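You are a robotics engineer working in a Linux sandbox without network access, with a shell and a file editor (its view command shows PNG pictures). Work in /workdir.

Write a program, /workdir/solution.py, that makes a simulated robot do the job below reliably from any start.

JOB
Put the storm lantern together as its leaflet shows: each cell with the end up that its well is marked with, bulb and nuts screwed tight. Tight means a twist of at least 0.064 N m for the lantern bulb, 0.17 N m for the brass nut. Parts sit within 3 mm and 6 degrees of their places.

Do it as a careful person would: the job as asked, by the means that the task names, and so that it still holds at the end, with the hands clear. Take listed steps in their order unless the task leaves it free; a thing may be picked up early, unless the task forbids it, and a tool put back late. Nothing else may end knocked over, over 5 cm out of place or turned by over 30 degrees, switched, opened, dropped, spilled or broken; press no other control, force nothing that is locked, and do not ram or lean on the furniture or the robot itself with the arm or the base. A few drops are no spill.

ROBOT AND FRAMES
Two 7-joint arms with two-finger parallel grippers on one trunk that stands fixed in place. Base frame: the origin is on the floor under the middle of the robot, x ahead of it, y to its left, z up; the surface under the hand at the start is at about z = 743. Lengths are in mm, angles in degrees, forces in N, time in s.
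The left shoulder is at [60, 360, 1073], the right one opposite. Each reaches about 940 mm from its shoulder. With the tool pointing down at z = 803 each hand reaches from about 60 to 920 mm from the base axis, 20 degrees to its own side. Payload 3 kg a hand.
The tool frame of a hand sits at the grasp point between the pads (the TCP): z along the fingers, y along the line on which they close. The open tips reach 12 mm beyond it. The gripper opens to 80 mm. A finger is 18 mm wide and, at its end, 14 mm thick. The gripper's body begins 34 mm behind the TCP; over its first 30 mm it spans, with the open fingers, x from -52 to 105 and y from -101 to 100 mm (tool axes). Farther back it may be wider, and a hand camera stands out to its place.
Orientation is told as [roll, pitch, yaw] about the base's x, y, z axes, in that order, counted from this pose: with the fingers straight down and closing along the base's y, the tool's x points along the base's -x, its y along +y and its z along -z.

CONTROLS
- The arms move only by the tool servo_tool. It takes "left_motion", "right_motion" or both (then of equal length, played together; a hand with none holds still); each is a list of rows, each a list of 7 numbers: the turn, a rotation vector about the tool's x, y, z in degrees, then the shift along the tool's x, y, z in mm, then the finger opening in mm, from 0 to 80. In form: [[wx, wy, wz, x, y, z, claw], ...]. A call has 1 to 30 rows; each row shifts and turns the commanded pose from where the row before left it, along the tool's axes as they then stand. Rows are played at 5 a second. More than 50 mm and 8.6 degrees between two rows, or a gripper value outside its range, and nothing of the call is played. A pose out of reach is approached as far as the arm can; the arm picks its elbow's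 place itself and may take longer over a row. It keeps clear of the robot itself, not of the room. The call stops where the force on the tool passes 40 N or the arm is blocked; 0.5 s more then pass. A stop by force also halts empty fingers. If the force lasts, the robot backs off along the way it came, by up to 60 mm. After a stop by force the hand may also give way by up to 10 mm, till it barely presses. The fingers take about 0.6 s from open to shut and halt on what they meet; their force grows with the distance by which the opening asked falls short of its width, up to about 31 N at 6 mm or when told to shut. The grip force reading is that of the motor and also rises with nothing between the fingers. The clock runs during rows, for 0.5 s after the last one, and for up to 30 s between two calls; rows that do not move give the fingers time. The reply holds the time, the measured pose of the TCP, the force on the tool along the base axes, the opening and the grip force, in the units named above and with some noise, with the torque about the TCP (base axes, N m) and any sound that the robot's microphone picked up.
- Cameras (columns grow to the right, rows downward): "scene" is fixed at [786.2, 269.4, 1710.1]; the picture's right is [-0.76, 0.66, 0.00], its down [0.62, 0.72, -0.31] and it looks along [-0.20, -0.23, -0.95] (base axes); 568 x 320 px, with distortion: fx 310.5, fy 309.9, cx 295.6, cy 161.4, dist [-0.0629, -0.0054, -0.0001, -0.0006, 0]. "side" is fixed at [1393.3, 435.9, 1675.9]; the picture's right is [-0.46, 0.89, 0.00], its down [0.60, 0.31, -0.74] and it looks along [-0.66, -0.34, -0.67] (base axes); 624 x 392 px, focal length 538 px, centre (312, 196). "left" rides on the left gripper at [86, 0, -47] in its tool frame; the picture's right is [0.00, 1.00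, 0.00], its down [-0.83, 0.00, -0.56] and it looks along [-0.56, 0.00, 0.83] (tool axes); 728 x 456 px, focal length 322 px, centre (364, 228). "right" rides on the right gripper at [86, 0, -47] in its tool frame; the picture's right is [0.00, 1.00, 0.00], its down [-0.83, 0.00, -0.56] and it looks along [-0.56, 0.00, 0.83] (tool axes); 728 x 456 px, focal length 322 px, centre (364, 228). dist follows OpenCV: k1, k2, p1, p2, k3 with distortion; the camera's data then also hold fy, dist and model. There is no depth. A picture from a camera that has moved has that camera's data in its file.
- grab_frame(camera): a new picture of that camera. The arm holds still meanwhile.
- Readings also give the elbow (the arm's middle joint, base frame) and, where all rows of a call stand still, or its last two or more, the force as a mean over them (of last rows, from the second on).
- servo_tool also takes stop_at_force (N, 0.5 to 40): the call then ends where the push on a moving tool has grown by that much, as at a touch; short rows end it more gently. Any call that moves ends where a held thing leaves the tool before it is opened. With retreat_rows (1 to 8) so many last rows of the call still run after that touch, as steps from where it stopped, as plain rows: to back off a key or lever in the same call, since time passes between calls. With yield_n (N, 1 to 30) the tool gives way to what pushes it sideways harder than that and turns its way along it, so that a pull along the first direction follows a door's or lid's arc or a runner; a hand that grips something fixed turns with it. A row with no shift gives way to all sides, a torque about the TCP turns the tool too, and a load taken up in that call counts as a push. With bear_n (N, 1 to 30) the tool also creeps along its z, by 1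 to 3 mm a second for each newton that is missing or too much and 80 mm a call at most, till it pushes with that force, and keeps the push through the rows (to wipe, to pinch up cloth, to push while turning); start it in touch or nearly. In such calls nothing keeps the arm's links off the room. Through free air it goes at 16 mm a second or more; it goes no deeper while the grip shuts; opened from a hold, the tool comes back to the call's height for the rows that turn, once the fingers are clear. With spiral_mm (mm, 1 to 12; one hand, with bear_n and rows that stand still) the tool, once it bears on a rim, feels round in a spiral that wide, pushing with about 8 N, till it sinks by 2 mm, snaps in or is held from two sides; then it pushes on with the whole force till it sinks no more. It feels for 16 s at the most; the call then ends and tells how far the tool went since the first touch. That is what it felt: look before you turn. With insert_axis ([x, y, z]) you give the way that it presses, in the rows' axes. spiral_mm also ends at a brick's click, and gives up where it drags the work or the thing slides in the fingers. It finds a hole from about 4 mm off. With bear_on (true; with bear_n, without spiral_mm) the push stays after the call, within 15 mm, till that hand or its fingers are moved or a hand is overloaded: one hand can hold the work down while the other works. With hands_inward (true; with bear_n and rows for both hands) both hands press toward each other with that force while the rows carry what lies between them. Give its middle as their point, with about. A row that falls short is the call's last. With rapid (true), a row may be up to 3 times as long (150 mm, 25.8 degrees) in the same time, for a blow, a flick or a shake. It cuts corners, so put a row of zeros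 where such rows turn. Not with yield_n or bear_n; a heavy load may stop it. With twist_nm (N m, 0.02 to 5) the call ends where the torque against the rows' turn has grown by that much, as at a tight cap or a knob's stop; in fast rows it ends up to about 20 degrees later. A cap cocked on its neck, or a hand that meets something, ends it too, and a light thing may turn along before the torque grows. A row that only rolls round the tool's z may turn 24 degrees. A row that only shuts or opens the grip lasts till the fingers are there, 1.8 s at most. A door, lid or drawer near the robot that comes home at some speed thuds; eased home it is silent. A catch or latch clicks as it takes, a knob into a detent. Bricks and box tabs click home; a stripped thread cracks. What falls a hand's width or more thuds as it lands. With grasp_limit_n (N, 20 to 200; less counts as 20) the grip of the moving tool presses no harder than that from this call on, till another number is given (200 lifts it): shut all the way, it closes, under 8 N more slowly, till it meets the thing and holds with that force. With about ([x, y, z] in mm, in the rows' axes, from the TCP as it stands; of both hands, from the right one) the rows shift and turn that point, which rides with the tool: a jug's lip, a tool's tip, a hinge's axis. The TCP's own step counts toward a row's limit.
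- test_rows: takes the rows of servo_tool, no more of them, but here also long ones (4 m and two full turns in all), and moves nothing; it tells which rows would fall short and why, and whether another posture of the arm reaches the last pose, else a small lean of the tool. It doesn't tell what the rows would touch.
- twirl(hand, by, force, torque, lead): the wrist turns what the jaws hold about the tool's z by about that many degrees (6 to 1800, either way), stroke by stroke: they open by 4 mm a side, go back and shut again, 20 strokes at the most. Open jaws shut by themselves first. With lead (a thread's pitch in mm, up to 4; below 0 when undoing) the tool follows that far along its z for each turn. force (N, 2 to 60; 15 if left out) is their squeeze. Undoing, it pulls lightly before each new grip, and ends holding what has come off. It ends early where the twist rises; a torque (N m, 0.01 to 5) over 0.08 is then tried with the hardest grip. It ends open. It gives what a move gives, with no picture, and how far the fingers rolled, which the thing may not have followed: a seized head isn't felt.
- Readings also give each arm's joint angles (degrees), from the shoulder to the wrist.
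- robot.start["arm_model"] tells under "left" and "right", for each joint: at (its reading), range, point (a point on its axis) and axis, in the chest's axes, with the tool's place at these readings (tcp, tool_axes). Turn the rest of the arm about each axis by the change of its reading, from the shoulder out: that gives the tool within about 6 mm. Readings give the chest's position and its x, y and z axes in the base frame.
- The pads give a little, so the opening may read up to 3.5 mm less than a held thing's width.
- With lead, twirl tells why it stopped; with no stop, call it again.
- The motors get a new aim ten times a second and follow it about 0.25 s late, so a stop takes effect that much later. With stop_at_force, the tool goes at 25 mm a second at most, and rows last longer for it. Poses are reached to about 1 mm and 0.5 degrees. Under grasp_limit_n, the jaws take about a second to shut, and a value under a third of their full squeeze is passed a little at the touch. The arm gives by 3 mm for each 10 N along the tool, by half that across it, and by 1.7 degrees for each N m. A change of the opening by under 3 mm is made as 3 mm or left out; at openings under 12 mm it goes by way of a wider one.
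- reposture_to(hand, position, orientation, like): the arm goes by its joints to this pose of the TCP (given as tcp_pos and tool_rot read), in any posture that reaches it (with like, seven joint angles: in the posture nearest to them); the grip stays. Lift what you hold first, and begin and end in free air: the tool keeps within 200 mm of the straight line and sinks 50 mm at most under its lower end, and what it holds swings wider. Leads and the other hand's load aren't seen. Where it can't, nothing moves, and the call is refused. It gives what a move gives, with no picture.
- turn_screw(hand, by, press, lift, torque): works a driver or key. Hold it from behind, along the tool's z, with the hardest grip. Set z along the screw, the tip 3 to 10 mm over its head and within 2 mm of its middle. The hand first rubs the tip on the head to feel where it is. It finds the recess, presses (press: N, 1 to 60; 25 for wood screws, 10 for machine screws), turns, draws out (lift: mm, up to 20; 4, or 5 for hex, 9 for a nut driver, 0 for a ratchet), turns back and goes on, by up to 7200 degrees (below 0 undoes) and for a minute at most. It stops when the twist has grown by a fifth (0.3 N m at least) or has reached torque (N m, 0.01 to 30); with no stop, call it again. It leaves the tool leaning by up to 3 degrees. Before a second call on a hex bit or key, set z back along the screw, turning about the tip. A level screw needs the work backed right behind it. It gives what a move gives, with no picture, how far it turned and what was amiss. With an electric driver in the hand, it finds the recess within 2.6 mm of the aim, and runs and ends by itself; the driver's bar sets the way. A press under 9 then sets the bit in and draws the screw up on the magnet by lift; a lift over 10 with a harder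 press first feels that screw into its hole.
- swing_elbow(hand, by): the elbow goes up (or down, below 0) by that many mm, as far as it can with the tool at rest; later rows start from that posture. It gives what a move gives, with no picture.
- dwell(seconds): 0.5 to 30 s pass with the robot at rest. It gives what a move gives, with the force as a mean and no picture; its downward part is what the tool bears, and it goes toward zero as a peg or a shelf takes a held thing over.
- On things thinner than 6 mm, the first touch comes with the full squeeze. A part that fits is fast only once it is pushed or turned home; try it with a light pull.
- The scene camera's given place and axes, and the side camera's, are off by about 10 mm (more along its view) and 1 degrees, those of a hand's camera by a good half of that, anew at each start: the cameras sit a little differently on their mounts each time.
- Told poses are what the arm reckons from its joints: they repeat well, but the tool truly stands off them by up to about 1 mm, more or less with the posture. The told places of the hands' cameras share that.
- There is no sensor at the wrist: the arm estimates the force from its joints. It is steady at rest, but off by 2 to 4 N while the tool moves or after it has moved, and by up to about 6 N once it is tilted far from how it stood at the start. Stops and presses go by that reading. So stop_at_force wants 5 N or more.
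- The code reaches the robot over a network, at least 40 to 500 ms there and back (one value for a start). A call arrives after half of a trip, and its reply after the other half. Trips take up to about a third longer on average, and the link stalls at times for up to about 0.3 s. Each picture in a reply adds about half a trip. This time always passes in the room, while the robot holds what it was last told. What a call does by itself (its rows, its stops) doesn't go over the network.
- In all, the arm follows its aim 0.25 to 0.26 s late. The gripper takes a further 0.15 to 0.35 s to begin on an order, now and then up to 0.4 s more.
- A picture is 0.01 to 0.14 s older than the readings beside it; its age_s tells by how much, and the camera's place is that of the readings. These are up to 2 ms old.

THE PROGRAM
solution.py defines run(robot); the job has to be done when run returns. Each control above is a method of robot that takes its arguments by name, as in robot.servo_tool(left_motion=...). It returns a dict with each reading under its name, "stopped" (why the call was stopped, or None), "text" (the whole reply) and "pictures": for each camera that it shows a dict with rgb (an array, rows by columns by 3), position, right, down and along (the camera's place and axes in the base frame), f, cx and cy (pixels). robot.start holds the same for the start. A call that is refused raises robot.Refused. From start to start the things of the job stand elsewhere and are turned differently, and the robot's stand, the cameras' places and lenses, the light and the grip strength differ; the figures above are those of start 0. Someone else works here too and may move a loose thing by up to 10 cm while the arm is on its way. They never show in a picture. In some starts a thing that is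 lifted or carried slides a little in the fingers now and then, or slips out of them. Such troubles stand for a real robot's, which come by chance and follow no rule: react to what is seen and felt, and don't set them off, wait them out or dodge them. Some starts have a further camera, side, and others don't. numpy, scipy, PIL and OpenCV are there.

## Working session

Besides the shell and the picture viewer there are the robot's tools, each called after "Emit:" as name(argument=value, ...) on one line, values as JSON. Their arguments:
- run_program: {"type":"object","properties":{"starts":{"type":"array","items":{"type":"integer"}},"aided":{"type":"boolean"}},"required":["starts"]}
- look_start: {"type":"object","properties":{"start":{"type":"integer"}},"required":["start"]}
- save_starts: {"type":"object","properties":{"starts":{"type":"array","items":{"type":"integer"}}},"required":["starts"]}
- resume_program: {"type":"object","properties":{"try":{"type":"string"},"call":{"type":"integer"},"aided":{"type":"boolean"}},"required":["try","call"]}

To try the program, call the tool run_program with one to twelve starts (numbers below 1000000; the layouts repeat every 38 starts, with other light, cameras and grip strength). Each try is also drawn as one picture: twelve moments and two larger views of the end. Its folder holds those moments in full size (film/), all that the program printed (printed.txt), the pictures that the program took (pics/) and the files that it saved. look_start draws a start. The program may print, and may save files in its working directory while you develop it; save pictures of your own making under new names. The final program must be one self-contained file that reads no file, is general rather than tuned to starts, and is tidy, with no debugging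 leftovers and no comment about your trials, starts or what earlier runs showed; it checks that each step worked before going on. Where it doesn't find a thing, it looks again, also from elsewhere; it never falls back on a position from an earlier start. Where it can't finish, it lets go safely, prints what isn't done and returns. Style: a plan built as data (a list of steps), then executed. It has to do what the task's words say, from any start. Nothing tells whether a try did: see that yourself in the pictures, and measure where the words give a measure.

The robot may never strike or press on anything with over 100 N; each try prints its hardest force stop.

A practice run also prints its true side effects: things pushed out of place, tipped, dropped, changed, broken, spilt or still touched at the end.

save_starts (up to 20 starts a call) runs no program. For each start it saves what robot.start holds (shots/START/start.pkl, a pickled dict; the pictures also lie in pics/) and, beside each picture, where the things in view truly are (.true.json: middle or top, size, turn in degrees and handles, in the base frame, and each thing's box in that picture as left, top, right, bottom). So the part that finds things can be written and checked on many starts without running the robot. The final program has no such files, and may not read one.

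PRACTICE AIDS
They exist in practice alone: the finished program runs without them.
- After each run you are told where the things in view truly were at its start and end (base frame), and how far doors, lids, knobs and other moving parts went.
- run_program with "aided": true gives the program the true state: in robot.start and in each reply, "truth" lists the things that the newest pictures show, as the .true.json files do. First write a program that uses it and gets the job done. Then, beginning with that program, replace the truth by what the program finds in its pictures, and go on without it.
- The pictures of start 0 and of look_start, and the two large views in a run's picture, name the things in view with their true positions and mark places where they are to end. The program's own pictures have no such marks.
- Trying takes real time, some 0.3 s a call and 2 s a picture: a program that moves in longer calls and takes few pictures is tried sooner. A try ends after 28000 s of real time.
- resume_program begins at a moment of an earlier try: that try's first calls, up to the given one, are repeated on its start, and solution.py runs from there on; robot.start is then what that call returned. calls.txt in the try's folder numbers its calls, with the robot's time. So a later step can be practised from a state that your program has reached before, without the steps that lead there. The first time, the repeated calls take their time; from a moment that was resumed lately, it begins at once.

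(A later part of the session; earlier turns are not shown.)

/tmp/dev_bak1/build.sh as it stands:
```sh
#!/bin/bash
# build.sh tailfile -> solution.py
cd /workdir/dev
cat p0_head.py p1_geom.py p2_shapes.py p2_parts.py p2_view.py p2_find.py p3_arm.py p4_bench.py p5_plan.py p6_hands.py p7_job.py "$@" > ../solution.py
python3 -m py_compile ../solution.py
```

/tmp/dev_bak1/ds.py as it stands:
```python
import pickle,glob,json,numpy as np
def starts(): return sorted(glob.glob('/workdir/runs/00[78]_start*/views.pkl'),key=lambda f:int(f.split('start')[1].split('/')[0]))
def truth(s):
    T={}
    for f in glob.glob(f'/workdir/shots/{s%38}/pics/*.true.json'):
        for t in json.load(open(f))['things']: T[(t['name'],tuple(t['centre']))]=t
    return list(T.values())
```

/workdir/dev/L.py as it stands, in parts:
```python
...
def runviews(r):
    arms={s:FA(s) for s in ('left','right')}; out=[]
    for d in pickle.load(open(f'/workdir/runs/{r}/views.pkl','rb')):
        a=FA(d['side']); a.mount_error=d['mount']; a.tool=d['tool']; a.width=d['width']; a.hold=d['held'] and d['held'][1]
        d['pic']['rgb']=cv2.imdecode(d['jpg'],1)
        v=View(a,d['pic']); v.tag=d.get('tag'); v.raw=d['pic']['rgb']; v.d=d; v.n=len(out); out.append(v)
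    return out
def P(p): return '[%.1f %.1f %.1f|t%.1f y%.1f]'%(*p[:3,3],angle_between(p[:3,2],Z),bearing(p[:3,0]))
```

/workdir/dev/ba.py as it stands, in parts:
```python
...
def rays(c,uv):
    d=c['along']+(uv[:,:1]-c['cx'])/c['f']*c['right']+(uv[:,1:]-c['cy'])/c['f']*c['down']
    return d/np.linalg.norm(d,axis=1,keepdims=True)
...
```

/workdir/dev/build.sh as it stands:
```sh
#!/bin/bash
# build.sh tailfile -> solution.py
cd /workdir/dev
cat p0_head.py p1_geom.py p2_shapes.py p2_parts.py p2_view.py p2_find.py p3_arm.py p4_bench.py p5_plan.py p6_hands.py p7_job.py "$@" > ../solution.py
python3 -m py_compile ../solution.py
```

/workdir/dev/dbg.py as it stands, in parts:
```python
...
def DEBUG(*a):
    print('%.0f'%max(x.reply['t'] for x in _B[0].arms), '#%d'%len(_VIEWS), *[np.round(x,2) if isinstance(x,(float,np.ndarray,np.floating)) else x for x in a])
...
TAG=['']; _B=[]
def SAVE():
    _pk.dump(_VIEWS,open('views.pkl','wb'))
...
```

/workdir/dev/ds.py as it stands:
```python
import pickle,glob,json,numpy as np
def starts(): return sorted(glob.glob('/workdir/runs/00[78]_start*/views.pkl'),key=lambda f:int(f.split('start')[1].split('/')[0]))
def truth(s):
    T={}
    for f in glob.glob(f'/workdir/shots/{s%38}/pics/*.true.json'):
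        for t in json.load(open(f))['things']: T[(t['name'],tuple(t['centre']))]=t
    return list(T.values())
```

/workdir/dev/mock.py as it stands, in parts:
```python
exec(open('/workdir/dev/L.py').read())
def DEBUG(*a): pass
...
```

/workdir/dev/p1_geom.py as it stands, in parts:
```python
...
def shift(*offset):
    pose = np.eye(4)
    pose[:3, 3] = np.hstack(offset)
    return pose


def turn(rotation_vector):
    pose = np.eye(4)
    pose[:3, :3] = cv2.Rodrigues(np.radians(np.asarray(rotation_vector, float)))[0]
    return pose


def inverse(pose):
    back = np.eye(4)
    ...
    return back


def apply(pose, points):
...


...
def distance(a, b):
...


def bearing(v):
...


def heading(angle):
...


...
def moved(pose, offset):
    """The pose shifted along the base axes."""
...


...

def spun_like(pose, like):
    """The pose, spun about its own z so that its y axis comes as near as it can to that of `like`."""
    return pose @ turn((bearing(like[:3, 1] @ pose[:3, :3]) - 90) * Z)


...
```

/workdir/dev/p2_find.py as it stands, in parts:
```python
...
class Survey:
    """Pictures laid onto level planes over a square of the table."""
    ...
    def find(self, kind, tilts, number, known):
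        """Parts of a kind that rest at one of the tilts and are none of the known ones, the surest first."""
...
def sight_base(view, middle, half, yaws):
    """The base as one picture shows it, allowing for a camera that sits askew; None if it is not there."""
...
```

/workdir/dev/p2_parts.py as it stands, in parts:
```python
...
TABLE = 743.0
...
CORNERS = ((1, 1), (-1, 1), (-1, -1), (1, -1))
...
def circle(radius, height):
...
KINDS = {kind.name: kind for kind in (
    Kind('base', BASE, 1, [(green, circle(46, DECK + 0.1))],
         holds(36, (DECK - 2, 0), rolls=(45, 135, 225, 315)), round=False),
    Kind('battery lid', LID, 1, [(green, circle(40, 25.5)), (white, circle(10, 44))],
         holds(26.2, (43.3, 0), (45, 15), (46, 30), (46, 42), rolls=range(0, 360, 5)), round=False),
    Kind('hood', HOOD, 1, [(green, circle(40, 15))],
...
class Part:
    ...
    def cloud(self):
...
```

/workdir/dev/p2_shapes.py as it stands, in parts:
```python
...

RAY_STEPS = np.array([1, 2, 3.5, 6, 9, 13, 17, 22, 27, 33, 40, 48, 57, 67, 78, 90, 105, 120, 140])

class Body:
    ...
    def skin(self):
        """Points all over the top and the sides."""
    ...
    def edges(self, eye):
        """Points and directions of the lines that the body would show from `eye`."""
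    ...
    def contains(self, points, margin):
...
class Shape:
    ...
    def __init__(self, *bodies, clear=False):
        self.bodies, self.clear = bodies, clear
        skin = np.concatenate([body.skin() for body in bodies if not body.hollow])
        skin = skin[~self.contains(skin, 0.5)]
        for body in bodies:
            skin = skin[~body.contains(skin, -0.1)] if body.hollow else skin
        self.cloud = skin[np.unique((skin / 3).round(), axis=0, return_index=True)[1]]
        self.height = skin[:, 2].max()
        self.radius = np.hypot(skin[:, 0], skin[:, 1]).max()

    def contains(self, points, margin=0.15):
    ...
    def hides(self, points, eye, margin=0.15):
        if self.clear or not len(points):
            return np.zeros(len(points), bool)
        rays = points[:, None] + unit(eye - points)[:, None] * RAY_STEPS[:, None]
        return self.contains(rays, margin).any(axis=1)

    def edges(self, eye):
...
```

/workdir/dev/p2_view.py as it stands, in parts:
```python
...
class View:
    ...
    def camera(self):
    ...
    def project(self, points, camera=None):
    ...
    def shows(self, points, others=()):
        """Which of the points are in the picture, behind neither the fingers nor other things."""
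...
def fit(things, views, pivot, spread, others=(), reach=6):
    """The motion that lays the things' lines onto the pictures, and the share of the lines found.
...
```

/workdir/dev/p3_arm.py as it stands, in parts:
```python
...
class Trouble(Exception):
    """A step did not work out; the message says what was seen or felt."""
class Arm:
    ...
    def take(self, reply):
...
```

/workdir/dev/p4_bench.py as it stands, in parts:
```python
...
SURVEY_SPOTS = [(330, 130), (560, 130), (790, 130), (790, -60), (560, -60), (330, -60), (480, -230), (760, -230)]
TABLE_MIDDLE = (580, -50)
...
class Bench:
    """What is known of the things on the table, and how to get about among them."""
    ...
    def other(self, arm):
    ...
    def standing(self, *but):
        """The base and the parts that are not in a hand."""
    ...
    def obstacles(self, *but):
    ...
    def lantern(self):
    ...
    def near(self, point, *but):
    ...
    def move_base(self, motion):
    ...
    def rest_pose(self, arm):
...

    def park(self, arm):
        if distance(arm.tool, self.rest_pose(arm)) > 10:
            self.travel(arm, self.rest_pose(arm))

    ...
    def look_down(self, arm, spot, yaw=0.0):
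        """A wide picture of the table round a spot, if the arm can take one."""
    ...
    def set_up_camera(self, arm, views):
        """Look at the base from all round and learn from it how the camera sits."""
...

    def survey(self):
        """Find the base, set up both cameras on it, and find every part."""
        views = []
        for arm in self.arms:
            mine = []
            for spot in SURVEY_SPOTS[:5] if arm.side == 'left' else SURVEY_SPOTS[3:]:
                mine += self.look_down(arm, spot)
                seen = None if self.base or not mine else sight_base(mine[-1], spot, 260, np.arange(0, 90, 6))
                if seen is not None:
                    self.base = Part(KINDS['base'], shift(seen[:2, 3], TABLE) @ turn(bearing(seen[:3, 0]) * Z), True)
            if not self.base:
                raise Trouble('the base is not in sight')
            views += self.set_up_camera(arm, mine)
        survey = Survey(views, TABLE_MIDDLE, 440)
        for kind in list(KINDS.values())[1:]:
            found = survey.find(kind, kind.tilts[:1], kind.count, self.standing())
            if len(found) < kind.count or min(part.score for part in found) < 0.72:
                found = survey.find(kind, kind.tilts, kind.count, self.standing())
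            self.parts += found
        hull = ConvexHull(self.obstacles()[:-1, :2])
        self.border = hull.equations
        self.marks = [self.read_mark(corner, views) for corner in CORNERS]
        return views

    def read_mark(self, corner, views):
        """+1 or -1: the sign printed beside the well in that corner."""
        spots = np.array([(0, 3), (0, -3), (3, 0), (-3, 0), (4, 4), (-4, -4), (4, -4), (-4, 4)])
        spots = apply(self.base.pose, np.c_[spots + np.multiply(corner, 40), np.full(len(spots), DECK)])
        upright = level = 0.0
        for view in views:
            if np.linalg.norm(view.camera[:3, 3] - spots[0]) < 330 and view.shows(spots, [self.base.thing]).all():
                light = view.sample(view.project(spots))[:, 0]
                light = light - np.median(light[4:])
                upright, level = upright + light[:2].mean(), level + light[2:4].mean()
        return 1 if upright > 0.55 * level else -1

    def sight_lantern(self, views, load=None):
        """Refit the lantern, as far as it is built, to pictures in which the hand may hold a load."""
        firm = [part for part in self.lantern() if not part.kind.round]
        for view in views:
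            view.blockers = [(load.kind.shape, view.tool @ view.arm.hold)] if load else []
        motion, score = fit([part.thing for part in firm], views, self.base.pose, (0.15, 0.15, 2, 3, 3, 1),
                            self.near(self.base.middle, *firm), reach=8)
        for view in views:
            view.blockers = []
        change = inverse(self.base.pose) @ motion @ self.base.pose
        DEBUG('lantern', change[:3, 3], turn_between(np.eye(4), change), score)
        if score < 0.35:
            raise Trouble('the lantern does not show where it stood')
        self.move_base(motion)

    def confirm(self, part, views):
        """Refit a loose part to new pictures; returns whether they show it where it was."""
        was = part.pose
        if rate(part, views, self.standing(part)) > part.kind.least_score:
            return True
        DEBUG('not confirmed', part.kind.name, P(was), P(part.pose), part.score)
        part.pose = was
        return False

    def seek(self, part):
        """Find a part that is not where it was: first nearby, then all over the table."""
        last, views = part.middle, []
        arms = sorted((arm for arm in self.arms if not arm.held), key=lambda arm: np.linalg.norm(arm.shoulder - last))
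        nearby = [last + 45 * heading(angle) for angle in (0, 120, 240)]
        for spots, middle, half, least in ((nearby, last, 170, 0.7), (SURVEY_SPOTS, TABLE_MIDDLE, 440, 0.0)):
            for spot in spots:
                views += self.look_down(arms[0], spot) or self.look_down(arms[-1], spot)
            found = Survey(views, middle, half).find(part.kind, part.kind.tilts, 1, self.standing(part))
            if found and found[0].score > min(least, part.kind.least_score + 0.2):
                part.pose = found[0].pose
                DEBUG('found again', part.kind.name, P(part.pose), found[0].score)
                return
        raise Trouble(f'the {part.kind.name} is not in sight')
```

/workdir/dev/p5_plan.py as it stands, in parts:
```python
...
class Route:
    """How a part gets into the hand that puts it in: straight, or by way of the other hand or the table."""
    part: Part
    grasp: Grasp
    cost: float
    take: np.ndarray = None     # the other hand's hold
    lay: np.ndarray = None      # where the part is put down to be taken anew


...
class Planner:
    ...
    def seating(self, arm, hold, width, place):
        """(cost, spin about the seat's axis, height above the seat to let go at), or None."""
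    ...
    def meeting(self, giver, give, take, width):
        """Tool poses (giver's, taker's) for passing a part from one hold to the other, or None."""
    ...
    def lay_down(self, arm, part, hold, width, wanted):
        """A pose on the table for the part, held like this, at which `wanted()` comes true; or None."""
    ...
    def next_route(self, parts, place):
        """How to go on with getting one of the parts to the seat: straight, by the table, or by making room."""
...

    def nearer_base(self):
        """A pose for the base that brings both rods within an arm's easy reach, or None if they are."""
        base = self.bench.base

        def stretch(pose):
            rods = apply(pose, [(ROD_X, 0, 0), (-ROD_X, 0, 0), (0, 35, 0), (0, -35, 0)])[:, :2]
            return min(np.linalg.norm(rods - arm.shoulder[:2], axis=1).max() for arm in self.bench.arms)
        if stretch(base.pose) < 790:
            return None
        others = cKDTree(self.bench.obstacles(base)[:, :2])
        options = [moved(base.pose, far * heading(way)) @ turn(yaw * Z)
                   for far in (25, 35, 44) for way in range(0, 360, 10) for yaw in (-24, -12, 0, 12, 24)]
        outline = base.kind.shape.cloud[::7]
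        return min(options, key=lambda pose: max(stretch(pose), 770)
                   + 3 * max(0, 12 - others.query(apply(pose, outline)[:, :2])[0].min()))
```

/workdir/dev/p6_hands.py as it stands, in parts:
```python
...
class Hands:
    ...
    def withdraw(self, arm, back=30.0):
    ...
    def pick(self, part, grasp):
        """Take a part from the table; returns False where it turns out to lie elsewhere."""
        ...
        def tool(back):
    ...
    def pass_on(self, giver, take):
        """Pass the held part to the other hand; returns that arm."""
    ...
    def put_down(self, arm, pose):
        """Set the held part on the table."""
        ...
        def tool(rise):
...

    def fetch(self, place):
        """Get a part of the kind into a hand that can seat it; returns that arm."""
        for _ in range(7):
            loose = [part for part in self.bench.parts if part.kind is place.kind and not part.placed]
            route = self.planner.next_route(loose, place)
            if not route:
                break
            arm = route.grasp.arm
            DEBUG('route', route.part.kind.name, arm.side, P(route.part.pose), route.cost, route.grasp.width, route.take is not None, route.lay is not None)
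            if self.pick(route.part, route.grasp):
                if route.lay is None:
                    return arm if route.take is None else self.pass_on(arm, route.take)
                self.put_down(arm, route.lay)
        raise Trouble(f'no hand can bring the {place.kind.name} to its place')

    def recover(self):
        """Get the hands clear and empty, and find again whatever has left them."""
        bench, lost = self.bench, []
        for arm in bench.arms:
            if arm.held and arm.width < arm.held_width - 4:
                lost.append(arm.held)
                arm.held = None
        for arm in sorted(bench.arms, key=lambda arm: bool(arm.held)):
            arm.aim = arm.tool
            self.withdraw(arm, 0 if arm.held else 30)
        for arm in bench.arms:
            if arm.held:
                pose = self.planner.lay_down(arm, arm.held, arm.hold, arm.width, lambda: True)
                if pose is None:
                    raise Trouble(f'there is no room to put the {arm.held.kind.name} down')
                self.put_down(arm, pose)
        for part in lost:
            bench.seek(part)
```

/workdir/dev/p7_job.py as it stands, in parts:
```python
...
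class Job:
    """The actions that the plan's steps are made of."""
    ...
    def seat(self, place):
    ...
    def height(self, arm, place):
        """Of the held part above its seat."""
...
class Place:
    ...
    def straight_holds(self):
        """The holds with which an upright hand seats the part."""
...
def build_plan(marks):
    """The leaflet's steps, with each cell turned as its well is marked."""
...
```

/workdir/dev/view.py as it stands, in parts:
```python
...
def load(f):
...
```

Emit:
resume_program(try="018_start0", call=399, aided=true)

```text
start 0: the program ran to its end; ended at 997 s after 68 calls; force stops 0; side effects: ln nut is still touched; picture: runs/021_start0/film.png
truly, at the start (base frame, mm): lantern base middle [562.0, -34.0, 829.0], turned -73.0 degrees; lantern cell middle [792.0, 155.0, 774.0], turned 101.0 degrees; lantern cell middle [731.0, 157.0, 774.0], turned 51.0 degrees; lantern cell middle [765.0, 93.0, 774.0], turned -156.0 degrees; lantern cell middle [745.0, -35.0, 774.0], turned 150.0 degrees; battery lid middle [733.0, -149.0, 765.0], turned -17.0 degrees; reflector cone middle [631.0, 104.0, 751.0], turned -74.0 degrees; lantern globe middle [339.0, 145.0, 781.0], turned 129.0 degrees; lantern hood middle [355.0, -87.0, 770.0], turned 63.0 degrees; lantern bulb middle [442.0, 67.0, 758.0], turned 10.0 degrees; brass nut middle [423.0, 129.0, 751.0], turned 75.0 degrees; brass nut middle [352.0, 65.0, 751.0], turned -94.0 degrees; storm lantern leaflet middle [525.0, -369.0, 873.0], turned 170.0 degrees; spinner crank middle [700.0, -564.0, 1028.0], turned to 0.0 degrees (shut 0.0, open 360.0)
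truly, at the end (base frame, mm): lantern base middle [562.0, -33.0, 829.0], turned -73.0 degrees; battery lid middle [562.0, -33.0, 813.0], turned 107.0 degrees; reflector cone middle [562.0, -33.0, 825.0], turned 69.0 degrees; lantern globe middle [563.0, -33.0, 855.0], turned -69.0 degrees; lantern hood middle [562.0, -34.0, 914.0], turned 107.0 degrees; lantern bulb middle [562.0, -33.0, 850.0], turned -21.0 degrees; brass nut middle [581.0, -94.0, 933.0], turned -114.0 degrees; brass nut middle [544.0, 26.0, 906.0], turned 98.0 degrees; storm lantern leaflet middle [525.0, -369.0, 873.0], turned 170.0 degrees; largest tier middle [915.0, -123.0, 756.0], turned 180.0 degrees; large tier middle [907.0, 97.0, 756.0], turned 180.0 degrees; small tier middle [981.0, -7.0, 756.0], turned 180.0 degrees
truly, parts that move: spinner crank turns from 0 (shut) to 360 (open) degrees: 0 at the start, 0 to 0 on the way, 0 at the end
5] [-1.3  0.4 -0.3] 2.6 
837 #0 twirl 128 128.0 False 2.13 [ 0.44  0.86 25.95] [1.6 0.8 1.2] 2.8 
850 #0 twirl 128 128.0 False 2.49 [ 0.27  1.33 25.64] [-0.2  0.2  1.2] 2.1 
863 #0 twirl 128 128.0 False 2.84 [ 0.17  1.35 24.14] [-1.3 -0.4  1.1] 2.1 
876 #0 twirl 128 128.0 False 3.2 [ 0.13  1.57 24.94] [-0.5  0.4 -1. ] 1.6 
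890 #0 twirl 128 128.0 False 3.56 [1.000e-02 1.500e+00 2.404e+01] [-0.2  0.8 -0.1] 1.9 
904 #0 twirl 128 128.0 False 3.91 [ 0.29  0.68 23.15] [-0.3  0.1  0.8] 2.1 
918 #0 twirl 128 128.0 False 4.27 [ 0.36  1.29 23.94] [ 0.   1.1 -0.4] 1.9 
931 #0 twirl 128 128.0 False 4.62 [ 0.22  1.85 22.74] [-0.5  0.5  0.4] 2.0 
944 #1 twirl 128 128.0 False 4.98 [ 0.12  1.88 22.54] [-1.8 -0.9  1.2] 1.6 [('hood', 107.0, 914.0, 0), (' nut', -38.0, 907.0, 0)]
956 #2 twirl 128 128.0 False 5.33 [ 0.09  1.78 22.04] [-1.  -1.1  0.2] 1.4 [('hood', 107.0, 914.0, 0), (' nut', -166.0, 907.0, 0)]
970 #3 twirl 96.0 96.0 False 5.6 [-0.43  1.41 21.24] [0.5 0.9 1.3] -28.8 [('hood', 107.0, 914.0, 0), (' nut', 98.0, 906.0, 0)]
971 #4 lantern [-0.41  0.16  0.31] [-0.15  0.02  0.7 ] 0.68
971 #4 inspect brass nut 0.71 0.83 0.74
set the second nut on its rod
971 #4 route brass nut right [423.1 128.5 742.7|t0.6 y0.0] 6.7 24.2 False False
975 #5 pick look brass nut [423.2 129.0 742.8|t3.1 y-0.0] 0.85
977 #6 pick look brass nut [423.1 128.3 742.5|t0.9 y0.0] 0.8
982 #6 closed brass nut 23.5 31.1 [-0.6 -0.8  1.9]
983 #7 regard brass nut [-0.73 -0.25  0.21] [ 0.17 -0.1   0.04] 0.7
993 #8 lantern [ 0.48 -0.38 -0.13] [-0.11  0.12  0.07] 0.49
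995 #9 regard brass nut [ 0.02 -0.05  0.06] [ 0.05 -0.37  0.02] 0.72
995 #9 lantern [-0.47  0.18  1.09] [-0.02  0.08  0.03] 0.43
996 #10 regard brass nut [0.17 0.01 0.07] [-0.11 -0.19 -0.01] 0.72
996 #10 lantern [-0.32  1.12  2.27] [-0.15  0.18 -0.52] 0.18
 call last):
  File "solution.py", line 1720, in run
    print(step.title); step.action(job,step.place)
                       ~~~~~~~~~~~^^^^^^^^^^^^^^^^
  File "solution.py", line 1565, in start_thread
    arm, _ = self.enter(place)
             ~~~~~~~~~~^^^^^^^
  File "solution.py", line 1495, in enter
    self.approach(arm, place, arm.hold, spin)
    ~~~~~~~~~~~~~^^^^^^^^^^^^^^^^^^^^^^^^^^^^
  File "solution.py", line 1462, in approach
    bench.sight_lantern(views, arm.held)
    ~~~~~~~~~~~~~~~~~~~^^^^^^^^^^^^^^^^^
  File "solution.py", line 1020, in sight_lantern
    raise Trouble('the lantern does not show where it stood')
<run_path>.Trouble: the lantern does not show where it stood
```

```bash
cd /workdir/dev; cat > /tmp/v1.py <<'E'
exec(open('/workdir/dev/L.py').read())
V=runviews(sys.argv[1]); ims=[]
for n in map(int,sys.argv[2:]):
    v=V[n]; items=[(KINDS[k].shape,p) for k,p,pl in v.d['parts'] if pl and k in('base','battery lid','hood')]
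    oth=[(KINDS[k].shape,p) for k,p,pl in v.d['parts'] if pl]
    if v.d['held']: oth.append((KINDS[v.d['held'][0]].shape,v.tool@v.d['held'][1]))
    im=(255*(v.raw[...,::-1]/255.)**.7).astype(np.uint8).copy(); im=cv2.resize(im,None,fx=1.3,fy=1.3,interpolation=cv2.INTER_CUBIC)
    for sh,po in items:
        p,_=sh.edges(apply(inverse(po),v.camera[:3,3])); Q=apply(po,p); Q=Q[v.shows(Q,[o for o in oth if o[1] is not po])]
        for q in (v.project(Q)+.5)*1.3-.5: cv2.circle(im,tuple((q*16).round().astype(int)),14,(0,0,255),-1,cv2.LINE_AA,4)
    ims.append(im)
if len(ims)%2: ims.append(ims[0]*0)
cv2.imwrite('/tmp/a.png',np.vstack([np.hstack(ims[k:k+2]) for k in range(0,len(ims),2)]))
E
python3 /tmp/v1.py 021_start0 4 8 9 10
```

```text
Traceback (most recent call last):
  File "/tmp/v1.py", line 4, in <module>
    v=V[n]; items=[(KINDS[k].shape,p) for k,p,pl in v.d['parts'] if pl and k in('base','battery lid','hood')]
      ~^^^
IndexError: list index out of range
```

View /tmp/a.png

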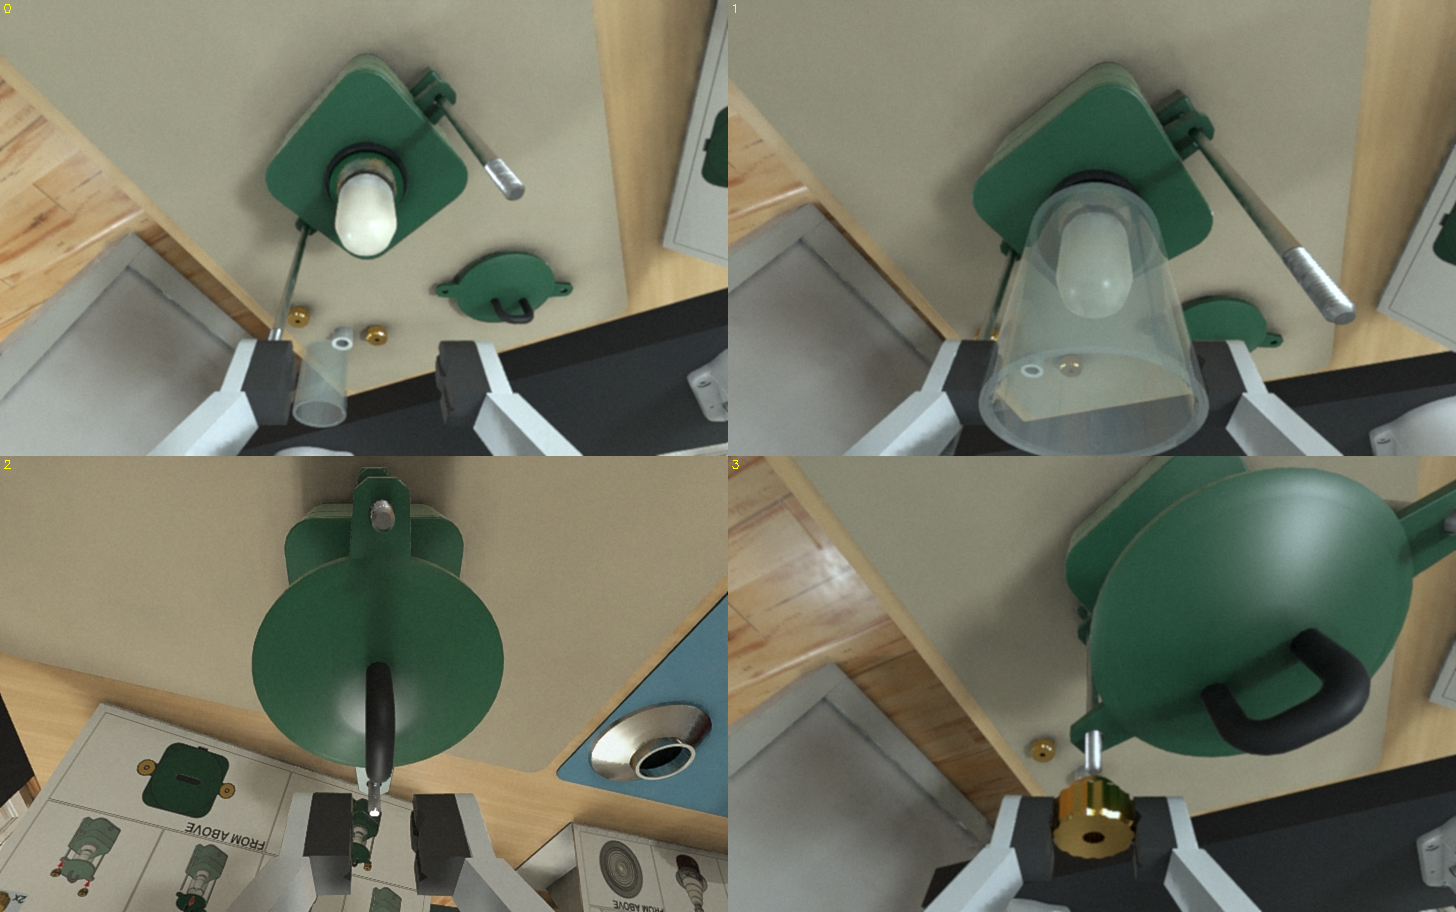

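```bash
cd /workdir/dev; python3 /tmp/v1.py 021_start0 3 7 8 9; head -12 ../runs/021_start0/printed.txt
```

```text
set the first nut on its rod
758 #0 run on 11.75 [-3.3  2.1  1.1] None
760 #0 run on 5.15 [-3.8  0.5  1.6] None
run the first nut down
773 #0 twirl 128 128.0 False 0.36 [ 0.26  0.61 26.65] [-0.1 -0.6  0.5] 6.6 
787 #0 twirl 128 128.0 False 0.71 [ 0.28  1.02 26.95] [0.9 0.7 0.1] 4.6 
799 #0 twirl 128 128.0 False 1.07 [ 0.35  0.9  26.85] [ 0.2 -0.8 -0.4] 3.3 
812 #0 twirl 128 128.0 False 1.42 [ 0.35  0.89 26.55] [0.2 1.3 1.8] 2.8 
824 #0 twirl 128 128.0 False 1.78 [ 0.13  0.85 26.25] [-1.3  0.4 -0.3] 2.6 
837 #0 twirl 128 128.0 False 2.13 [ 0.44  0.86 25.95] [1.6 0.8 1.2] 2.8 
850 #0 twirl 128 128.0 False 2.49 [ 0.27  1.33 25.64] [-0.2  0.2  1.2] 2.1 
863 #0 twirl 128 128.0 False 2.84 [ 0.17  1.35 24.14] [-1.3 -0.4  1.1] 2.1 
```

View /tmp/a.png

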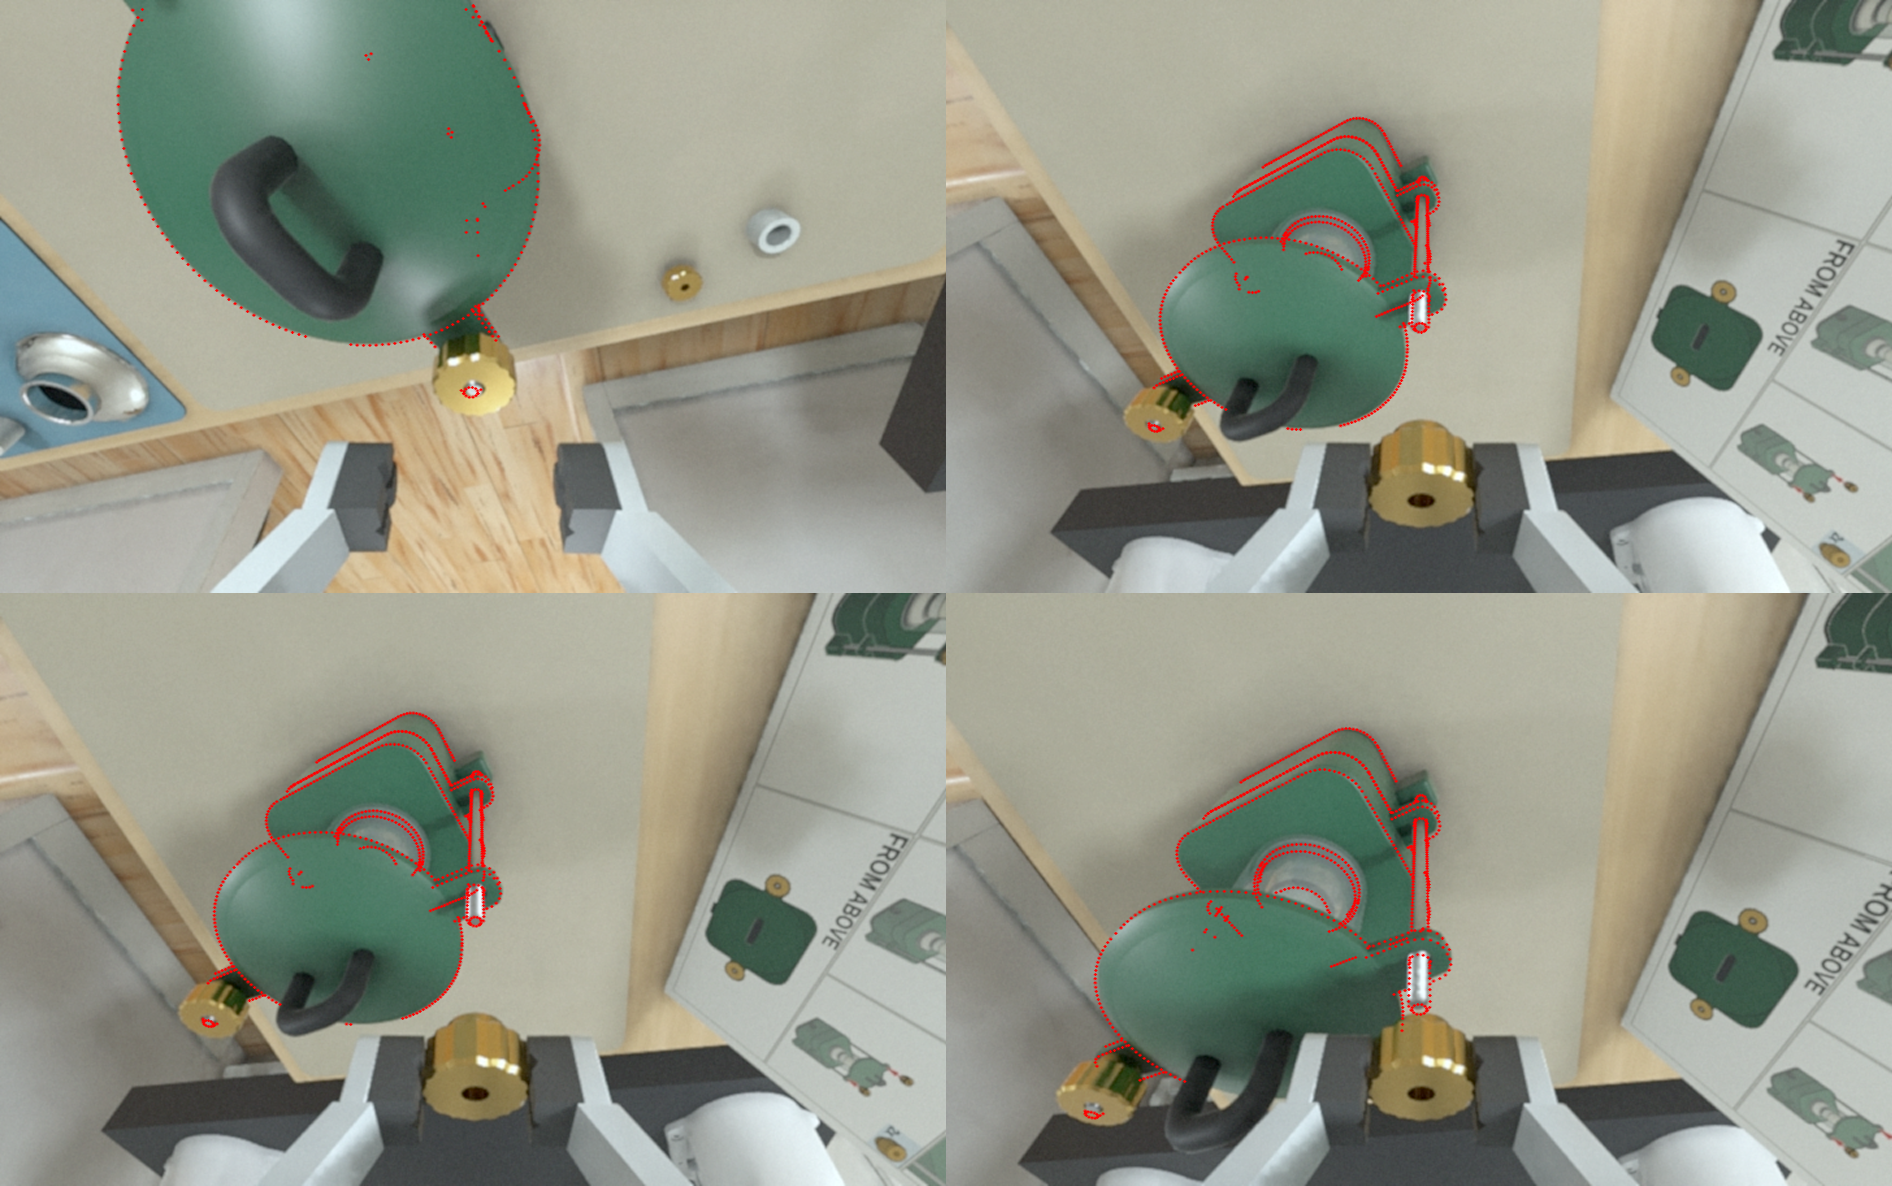

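```bash
cd /workdir/dev; cat > /tmp/v2.py <<'E'
exec(open('/workdir/dev/L.py').read())
for r,ns in (('021_start0',(3,7,8,9)),('018_start0',(22,26,27,19,20,21,13,14,15,9))):
  V=runviews(r)
  for n in ns:
    v=V[n]; parts=[(k,p) for k,p,pl in v.d['parts'] if pl]; B=parts[0][1]; B0=shift(B[:2,3],743)@turn(bearing(B[:3,0])*Z); M=B0@inverse(B)
    th=lambda ks:[(KINDS[k].shape,M@p) for k,p in parts if k in ks]
    v.blockers=[(KINDS[v.d['held'][0]].shape,v.tool@v.d['held'][1])] if v.d['held'] else []
    o=[]
    for ks,reach in ((('base','battery lid','hood'),8),(('base','battery lid','hood'),3),(('base','battery lid'),4),(('hood',),4)):
        if not th(ks): continue
        m,s=fit(th(ks),[v],B0,(.15,.15,2,3,3,1),th([k for k in KINDS if k not in ks]),reach)
        o.append('%s %.2f'%(P(m@B0),s))
    print(r[:3],n,v.arm.side[0],P(B),'|',' '.join(o))
E
python3 /tmp/v2.py
```

```text
021 3 r [562.2 -34.0 743.3|t0.3 y106.5] | [562.5 -34.2 743.4|t0.0 y107.1] 0.71 [562.5 -34.2 743.4|t0.0 y107.1] 0.70 [562.4 -33.8 743.1|t0.0 y106.9] 0.55 [562.5 -34.2 743.4|t0.0 y106.4] 0.78
021 7 r [562.2 -34.4 743.7|t0.2 y107.2] | [562.6 -33.6 743.0|t0.1 y107.2] 0.50 [562.6 -33.5 743.1|t0.1 y106.8] 0.48 [562.9 -33.4 743.2|t0.2 y106.7] 0.40 [562.4 -33.6 743.1|t0.0 y106.8] 0.77
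021 8 r [562.4 -33.8 743.5|t0.2 y107.2] | [562.6 -33.6 743.1|t0.1 y107.2] 0.47 [562.6 -33.7 743.1|t0.1 y107.2] 0.47 [562.7 -33.4 742.9|t0.1 y107.1] 0.43 [562.3 -33.6 743.1|t0.0 y106.9] 0.77
021 9 r [562.4 -34.4 744.6|t0.2 y107.2] | [562.6 -33.2 742.8|t0.2 y107.0] 0.46 [562.7 -33.5 743.2|t0.2 y106.7] 0.40 [562.7 -33.2 742.9|t0.2 y106.7] 0.37 [561.8 -33.3 743.0|t0.1 y107.0] 0.70
018 22 l [562.8 -33.8 742.5|t0.1 y106.9] | [562.2 -34.6 742.9|t0.2 y106.0] 0.33 [562.4 -34.2 743.0|t0.1 y106.7] 0.29 [562.3 -34.3 743.0|t0.2 y106.7] 0.29
018 26 r [562.5 -34.1 743.0|t0.1 y106.8] | [562.4 -33.8 743.4|t0.3 y106.4] 0.55 [562.4 -33.8 743.4|t0.2 y106.4] 0.55 [562.3 -33.6 743.1|t0.2 y106.7] 0.51 [562.9 -33.8 743.4|t0.1 y106.6] 0.73
018 27 r [562.4 -34.0 743.4|t0.3 y106.4] | [562.6 -34.2 743.0|t0.2 y106.3] 0.49 [562.5 -34.2 743.0|t0.2 y106.3] 0.49 [562.4 -33.8 742.4|t0.2 y106.7] 0.41 [563.0 -34.5 742.9|t0.1 y106.6] 0.72
018 19 l [563.0 -33.5 742.6|t0.2 y106.8] | [562.9 -33.7 742.5|t0.1 y106.9] 0.63 [562.9 -33.7 742.6|t0.1 y106.9] 0.63 [562.9 -33.7 742.5|t0.1 y106.9] 0.63
018 20 l [562.9 -33.8 742.5|t0.1 y107.0] | [562.6 -33.9 742.9|t0.0 y106.9] 0.53 [562.6 -33.9 742.9|t0.0 y106.8] 0.53 [562.6 -33.9 742.9|t0.0 y106.8] 0.53
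018 21 l [562.9 -33.8 742.5|t0.1 y106.9] | [562.4 -33.4 742.6|t0.2 y107.3] 0.31 [562.4 -33.9 742.6|t0.1 y106.7] 0.31 [562.4 -33.7 742.6|t0.1 y106.8] 0.31
018 13 r [562.7 -33.5 742.6|t0.2 y106.9] | [563.0 -33.5 742.7|t0.1 y106.8] 0.64 [563.0 -33.5 742.7|t0.1 y106.8] 0.64 [563.0 -33.5 742.7|t0.1 y106.8] 0.64
018 14 r [563.1 -33.5 742.6|t0.1 y106.7] | [562.9 -33.7 742.4|t0.1 y106.6] 0.60 [562.9 -33.7 742.4|t0.1 y106.6] 0.60 [562.9 -33.7 742.4|t0.1 y106.6] 0.60
018 15 r [563.0 -33.6 742.6|t0.1 y106.7] | [563.0 -33.5 742.6|t0.2 y106.8] 0.58 [563.0 -33.5 742.6|t0.2 y106.8] 0.59 [563.0 -33.5 742.6|t0.2 y106.8] 0.59
018 9 r [562.8 -33.8 742.8|t0.2 y106.6] | [562.4 -33.5 742.4|t0.1 y107.0] 0.57 [562.7 -33.6 742.6|t0.1 y106.9] 0.56 [562.5 -33.6 742.5|t0.0 y107.0] 0.57
```

```bash
cd /workdir/dev; python3 - <<'E'
import re
def sub(f,a,b,n=1):
    s=open(f).read(); assert s.count(a)>=1,(f,a); open(f,'w').write(s.replace(a,b) if n==0 else s.replace(a,b,n))
def cut(f,a,b,new):
    s=open(f).read(); i=s.index(a); j=s.index(b,i) if b else len(s); open(f,'w').write(s[:i]+new+s[j:])
sub('p2_shapes.py',"RAY_STEPS = np.array([1, 2, 3.5, 6, 9, 13, 17, 22, 27, 33, 40, 48, 57, 67, 78, 90, 105, 120, 140])","RAY_STEPS = np.r_[1, 2, 3.5, 6, 9:170:4]")
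sub('p2_shapes.py',"""        return self.contains(rays, margin).any(axis=1)
""","""        hit = ((rays > self.low) & (rays < self.high)).all(axis=2)
        hit[hit] = self.contains(rays[hit], margin)
        return hit.any(axis=1)
""")
sub('p2_shapes.py',"""        self.height = skin[:, 2].max()
        self.radius = np.hypot(skin[:, 0], skin[:, 1]).max()
""","""        self.low, self.high = skin.min(axis=0), skin.max(axis=0)
        self.height = self.high[2]
""")
sub('p1_geom.py','''def spun_like(''','''def upright(pose, z):
    """The pose, stood level at a height."""
    return shift(pose[:2, 3], z) @ turn(bearing(pose[:3, 0]) * Z)


def spun_like(''')
cut('p4_bench.py','    def survey(self):','    def read_mark(','''    def sweep(self):
        """Wide pictures of the whole table, by camera; sights the base in them."""
        views = {arm: [] for arm in self.arms}
        for yaw in (0, 50):
            for arm, spots in zip(self.arms, (SURVEY_SPOTS[:5], SURVEY_SPOTS[3:])):
                for spot in spots:
                    for view in self.look_down(arm, spot, yaw * np.sign(arm.shoulder[1])):
                        views[arm].append(view)
                        seen = None if self.base else sight_base(view, spot, 260, np.arange(0, 90, 6))
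                        if seen is not None:
                            self.base = Part(KINDS['base'], upright(seen, TABLE), placed=True)
            if self.base:
                return views
        raise Trouble('the base is not in sight')

    def survey(self):
        """Find the base, set up both cameras on it, find the parts and read the marks of the wells."""
        self.base, self.parts = None, []
        wide = self.sweep()
        views = [view for arm in self.arms[::-1] for view in self.set_up_camera(arm, wide[arm])]
        survey, kinds = Survey(views, TABLE_MIDDLE, 440), list(KINDS.values())[1:]
        for kind in kinds:
            found = survey.find(kind, kind.tilts[:1], kind.count, self.standing())
            if len(found) < kind.count or min(part.score for part in found) < 0.72:
                found = survey.find(kind, kind.tilts, kind.count, self.standing())
            self.parts += found
        self.marks = [self.read_mark(corner, views) for corner in CORNERS]
        for kind in kinds:
            if kind.holds and sum(part.kind is kind for part in self.parts) < kind.count:
                self.parts += self.search(kind, self.standing())
        self.border = ConvexHull(self.obstacles()[:-1, :2]).equations
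        DEBUG('survey', self.marks, P(self.base.pose), [(p.kind.name[-4:], round(p.score, 2)) for p in self.parts])

''')
cut('p4_bench.py','    def sight_lantern(self','    def confirm(','''    def sight_lantern(self, views, load=None):
        """Refit the lantern, as far as it is built, to pictures in which the hand may hold a load."""
        was = self.base.pose
        self.move_base(upright(self.base.pose, TABLE) @ inverse(self.base.pose))
        firm = [part for part in self.lantern() if not part.kind.round]
        for view in views:
            view.blockers = [(load.kind.shape, view.tool @ view.arm.hold)] if load else []
        best, motion = 0.0, None
        for reach in (4, 11):
            change, score = fit([part.thing for part in firm], views, self.base.pose, (0.15, 0.15, 2, 3, 3, 0.7),
                                self.near(self.base.middle, *firm), reach)
            best, motion = (score, change) if score > best + 0.03 else (best, motion)
            if best > 0.55:
                break
        for view in views:
            view.blockers = []
        if best < 0.28:
            raise Trouble('the lantern does not show where it stood')
        self.move_base(motion)
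        DEBUG('lantern', (inverse(was) @ self.base.pose)[:3, 3], P(self.base.pose), best, reach)

''')
cut('p4_bench.py','    def seek(self',None,'''    def search(self, kind, known, last=None):
        """Look for a part that is none of the known ones: round its last place, then all over the table."""
        rounds = [(SURVEY_SPOTS, TABLE_MIDDLE, 440, yaw) for yaw in (25, -25)]
        if last is not None:
            rounds.insert(0, ([last + 45 * heading(angle) for angle in (0, 120, 240)], last, 170, 0))
        views, found = [], []
        for spots, middle, half, yaw in rounds:
            arms = sorted((arm for arm in self.arms if not arm.held),
                          key=lambda arm: np.linalg.norm(arm.shoulder[:2] - middle[:2]))
            for spot in spots:
                views += self.look_down(arms[0], spot, yaw) or self.look_down(arms[-1], spot, yaw)
            found = Survey(views, middle, half).find(kind, kind.tilts, 1, known)
            DEBUG('search', kind.name, half, [(P(p.pose), p.score) for p in found])
            if found and found[0].score > kind.least_score + 0.15:
                break
        return found

    def seek(self, part):
        """Find a part that is not where it was."""
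        found = self.search(part.kind, self.standing(part), part.middle)
        if not found:
            self.parts.remove(part)
            raise Trouble(f'the {part.kind.name} is not in sight')
        part.pose = found[0].pose
''')
sub('p5_plan.py','''    part: Part
    grasp: Grasp
    cost: float
''','''    part: Part
    grasp: Grasp                # None where the part is in a hand already
    cost: float = 0.0
''')
sub('p5_plan.py','''    def nearer_base(self):''','''    def onward(self, arm, place):
        """How to go on with a part that is in a hand already."""
        part, (final, width) = arm.held, place.straight_holds()[0]
        if part.kind is place.kind:
            if arm.hold[2, 2] * place.seat[2, 2] < -0.9 and self.seating(arm, arm.hold, arm.width, place):
                return Route(part, None)
            if (part.kind.round and abs(arm.width - width) < 4 and self.meeting(arm, arm.hold, final, width)
                    and self.seating(self.bench.other(arm), final, width, place)):
                return Route(part, None, take=final)
        return Route(part, None, lay=self.anywhere(arm))

    def anywhere(self, arm):
        """A pose on the table for the held part: at rest if the hand can lay it so, else as it hangs."""
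        part = arm.held
        pose = self.lay_down(arm, part, arm.hold, arm.width, lambda: True)
        if pose is None:
            pose = moved(part.pose, np.r_[self.spots(part)[0] - part.middle[:2], TABLE - part.cloud[:, 2].min()])
        return pose

    def nearer_base(self):''')
cut('p6_hands.py','    def fetch(self',None,'''    def fetch(self, place):
        """Get a part for the place into a hand that can seat it; returns that arm."""
        bench, kind = self.bench, place.kind
        for _ in range(7):
            arm = next((arm for arm in bench.arms if arm.held), None)
            if arm:
                route = self.planner.onward(arm, place)
            else:
                if all(part.placed for part in bench.parts if part.kind is kind):
                    bench.parts += bench.search(kind, bench.standing())
                loose = [part for part in bench.parts if part.kind is kind and not part.placed]
                route = self.planner.next_route(loose, place)
                if not route:
                    raise Trouble(f'no hand can get at the {kind.name}' if loose else f'no {kind.name} is in sight')
                arm = route.grasp.arm
                DEBUG('route', route.part.kind.name, arm.side, P(route.part.pose), route.cost, route.grasp.width, route.take is not None, route.lay is not None)
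                if not self.pick(route.part, route.grasp):
                    continue
            if route.lay is None:
                return arm if route.take is None else self.pass_on(arm, route.take)
            self.put_down(arm, route.lay)
        raise Trouble(f'no hand can bring the {kind.name} to its place')

    def back_off(self):
        """Take both hands clear of whatever they are at; returns the parts that have left the fingers."""
        bench, lost, reply = self.bench, [], self.bench.robot.dwell(seconds=1)
        for arm in bench.arms:
            arm.take(reply)
            arm.aim = arm.tool
            if arm.held and arm.width < arm.held_width - 4:
                lost.append(arm.held)
                arm.held = None
        for arm in sorted(bench.arms, key=lambda arm: bool(arm.held)):
            if distance(arm.tool, bench.other(arm).tool) < 120:
                self.withdraw(arm, 130)
            elif not bench.parked(arm):
                self.withdraw(arm, 0 if arm.held else 30)
        return lost

    def recover(self):
        for part in self.back_off():
            self.bench.seek(part)

    def retire(self):
        """Put down what is held, and park both arms."""
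        self.back_off()
        for arm in self.bench.arms:
            if arm.held:
                self.put_down(arm, self.planner.anywhere(arm))
        for arm in self.bench.arms:
            self.bench.park(arm)
''')
sub('p4_bench.py','''    def park(self, arm):
        if distance(arm.tool, self.rest_pose(arm)) > 10:
''','''    def parked(self, arm):
        return distance(arm.tool, self.rest_pose(arm)) < 10

    def park(self, arm):
        if not self.parked(arm):
''')
open('p8_run.py','w').write('''

def attempt(robot, hands, title, action, *arguments):
    """Try an action up to four times, getting clear in between; returns whether it worked."""
    for number in range(4):
        try:
            if number:
                hands.recover()
            action(*arguments)
            return True
        except (Trouble, robot.Refused) as trouble:
            print(f'Trouble as I {title}: {trouble}.')
            DEBUG('TROUBLE', TRACE())
    return False


def run(robot):
    bench = Bench(robot)
    job = Job(bench)
    if attempt(robot, job.hands, 'look over the table', bench.survey):
        plan = build_plan(bench.marks)
        for step in plan:
            DEBUG('STEP', step.title, MARK(plan))
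            step.done = attempt(robot, job.hands, step.title, step.action, job, step.place)
            if not step.done:
                break
        left = [step.title for step in plan if not step.done]
    else:
        left = ['the whole job']
    attempt(robot, job.hands, 'take the hands clear', job.hands.retire)
    print('Not done: ' + '; '.join(left) + '.' if left else 'The lantern is put together.')
''')
s=open('dbg.py').read()
s+='''
def TRACE(): return ' < '.join('%s:%d'%(f.name,f.lineno) for f in _tb.extract_tb(__import__('sys').exc_info()[2])[::-1])
def MARK(plan):
    b=_B[0]; k=sum(s.done for s in plan); TAG[0]=plan[k].title
    _pk.dump(dict(t=max(a.reply['t'] for a in b.arms),base=b.base.pose,parts=[(p.kind.name,p.pose,p.placed) for p in b.parts],border=b.border,marks=b.marks,mount=[a.mount_error for a in b.arms],
      arms=[(a.opening,a.held and b.parts.index(a.held),a.hold,a.aim) for a in b.arms],k=k,calls=_N[0],
      places=[(s.place and s.place.part in b.parts and [b.parts.index(s.place.part)],s.place and s.place.turns) for s in plan]),open('k%02d.pkl'%k,'wb'))
    return 'k%d call %d'%(k,_N[0])
_N=[0]
class _Counted:
    def __init__(s,r): s.r=r
    def __getattr__(s,n):
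        v=getattr(s.r,n)
        if n in('start','Refused'): return v
        def f(**k):
            out=v(**k); _N[0]+=1
            if out.get('stopped') and not k.get('stop_at_force') and n!='twirl' or 'ound' in ' '.join(x for x in out if out[x] is not None and 'ound' in x): DEBUG('CALL',n,out.get('stopped'),[(x,out[x]) for x in out if 'ound' in x])
            return out
        return f
_run=run; _init=Bench.__init__
def _binit(s,r): _init(s,r); _B[:]=[s]
Bench.__init__=_binit
def run(robot):
    t=_tm.time()
    try: _run(_Counted(robot))
    except Exception: print(_tb.format_exc()[-900:])
    finally: SAVE(); print('real %.0f cpu %.0f'%(_tm.time()-t,_tm.process_time()))
'''
open('dbg.py','w').write(s)
sub('build.sh','p7_job.py','p7_job.py p8_run.py')
E
grep -n "\.radius" p*.py; echo "_DEEP[0]=1" > deep.py; ./build.sh dbg.py deep.py; grep -rn "sound\|heard" ../runs/*/printed.txt | head -5
```

```text
(no output)
```

```bash
cd /workdir; df -h . | tail -1; du -sh runs/010_start0 runs/010_start0/pics runs/010_start0/views.pkl; ls runs/021_start0/pics; ls runs/010_start0/pics | wc -l
```

```text
/dev/vda        252G  2.3G   79G   3% /
66M	runs/010_start0
496_right.json
496_right.png
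499_right.json
499_right.png
503_right.json
503_right.png
505_right.json
505_right.png
507_right.json
507_right.png
509_right.json
509_right.png
514_right.json
514_right.png
519_right.json
519_right.png
522_right.json
522_right.png
524_right.json
524_right.png
138
```

```bash
cd /workdir/dev; python3 - <<'E'
s=open('dbg.py').read()
i=s.index("            if out.get('stopped') and not"); j=s.index("            return out")
s=s[:i]+"""            snd=__import__('re').findall(r'[^\\n]*(?:sound|microphone|thud|click|crack|hear)[^\\n]*',out.get('text',''))
            if out.get('stopped') and not k.get('stop_at_force') and n!='twirl' or snd: DEBUG('CALL',_N[0],n,out.get('stopped'),snd)
"""+s[j:]
open('dbg.py','w').write(s)
E
./build.sh dbg.py deep.py; python3 /tmp/v2.py | head -4
```

```text
021 3 r [562.2 -34.0 743.3|t0.3 y106.5] | [562.5 -34.2 743.4|t0.0 y107.1] 0.79 [562.5 -34.2 743.4|t0.0 y107.1] 0.79 [562.4 -33.8 743.1|t0.0 y107.0] 0.85 [562.5 -34.2 743.4|t0.0 y106.4] 0.78
021 7 r [562.2 -34.4 743.7|t0.2 y107.2] | [562.5 -33.6 743.0|t0.1 y107.2] 0.53 [562.6 -33.5 743.1|t0.1 y106.8] 0.51 [562.9 -33.5 743.2|t0.2 y106.7] 0.43 [562.4 -33.6 743.1|t0.0 y106.8] 0.77
021 8 r [562.4 -33.8 743.5|t0.2 y107.2] | [562.6 -33.6 743.1|t0.1 y107.1] 0.50 [562.6 -33.6 743.1|t0.1 y107.2] 0.50 [562.8 -33.3 742.8|t0.1 y107.0] 0.46 [562.3 -33.6 743.1|t0.0 y106.9] 0.77
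021 9 r [562.4 -34.4 744.6|t0.2 y107.2] | [562.6 -33.2 742.8|t0.2 y107.0] 0.48 [562.7 -33.4 743.2|t0.2 y106.7] 0.42 [562.7 -33.2 742.8|t0.2 y106.8] 0.40 [561.8 -33.3 743.0|t0.1 y107.0] 0.70
```

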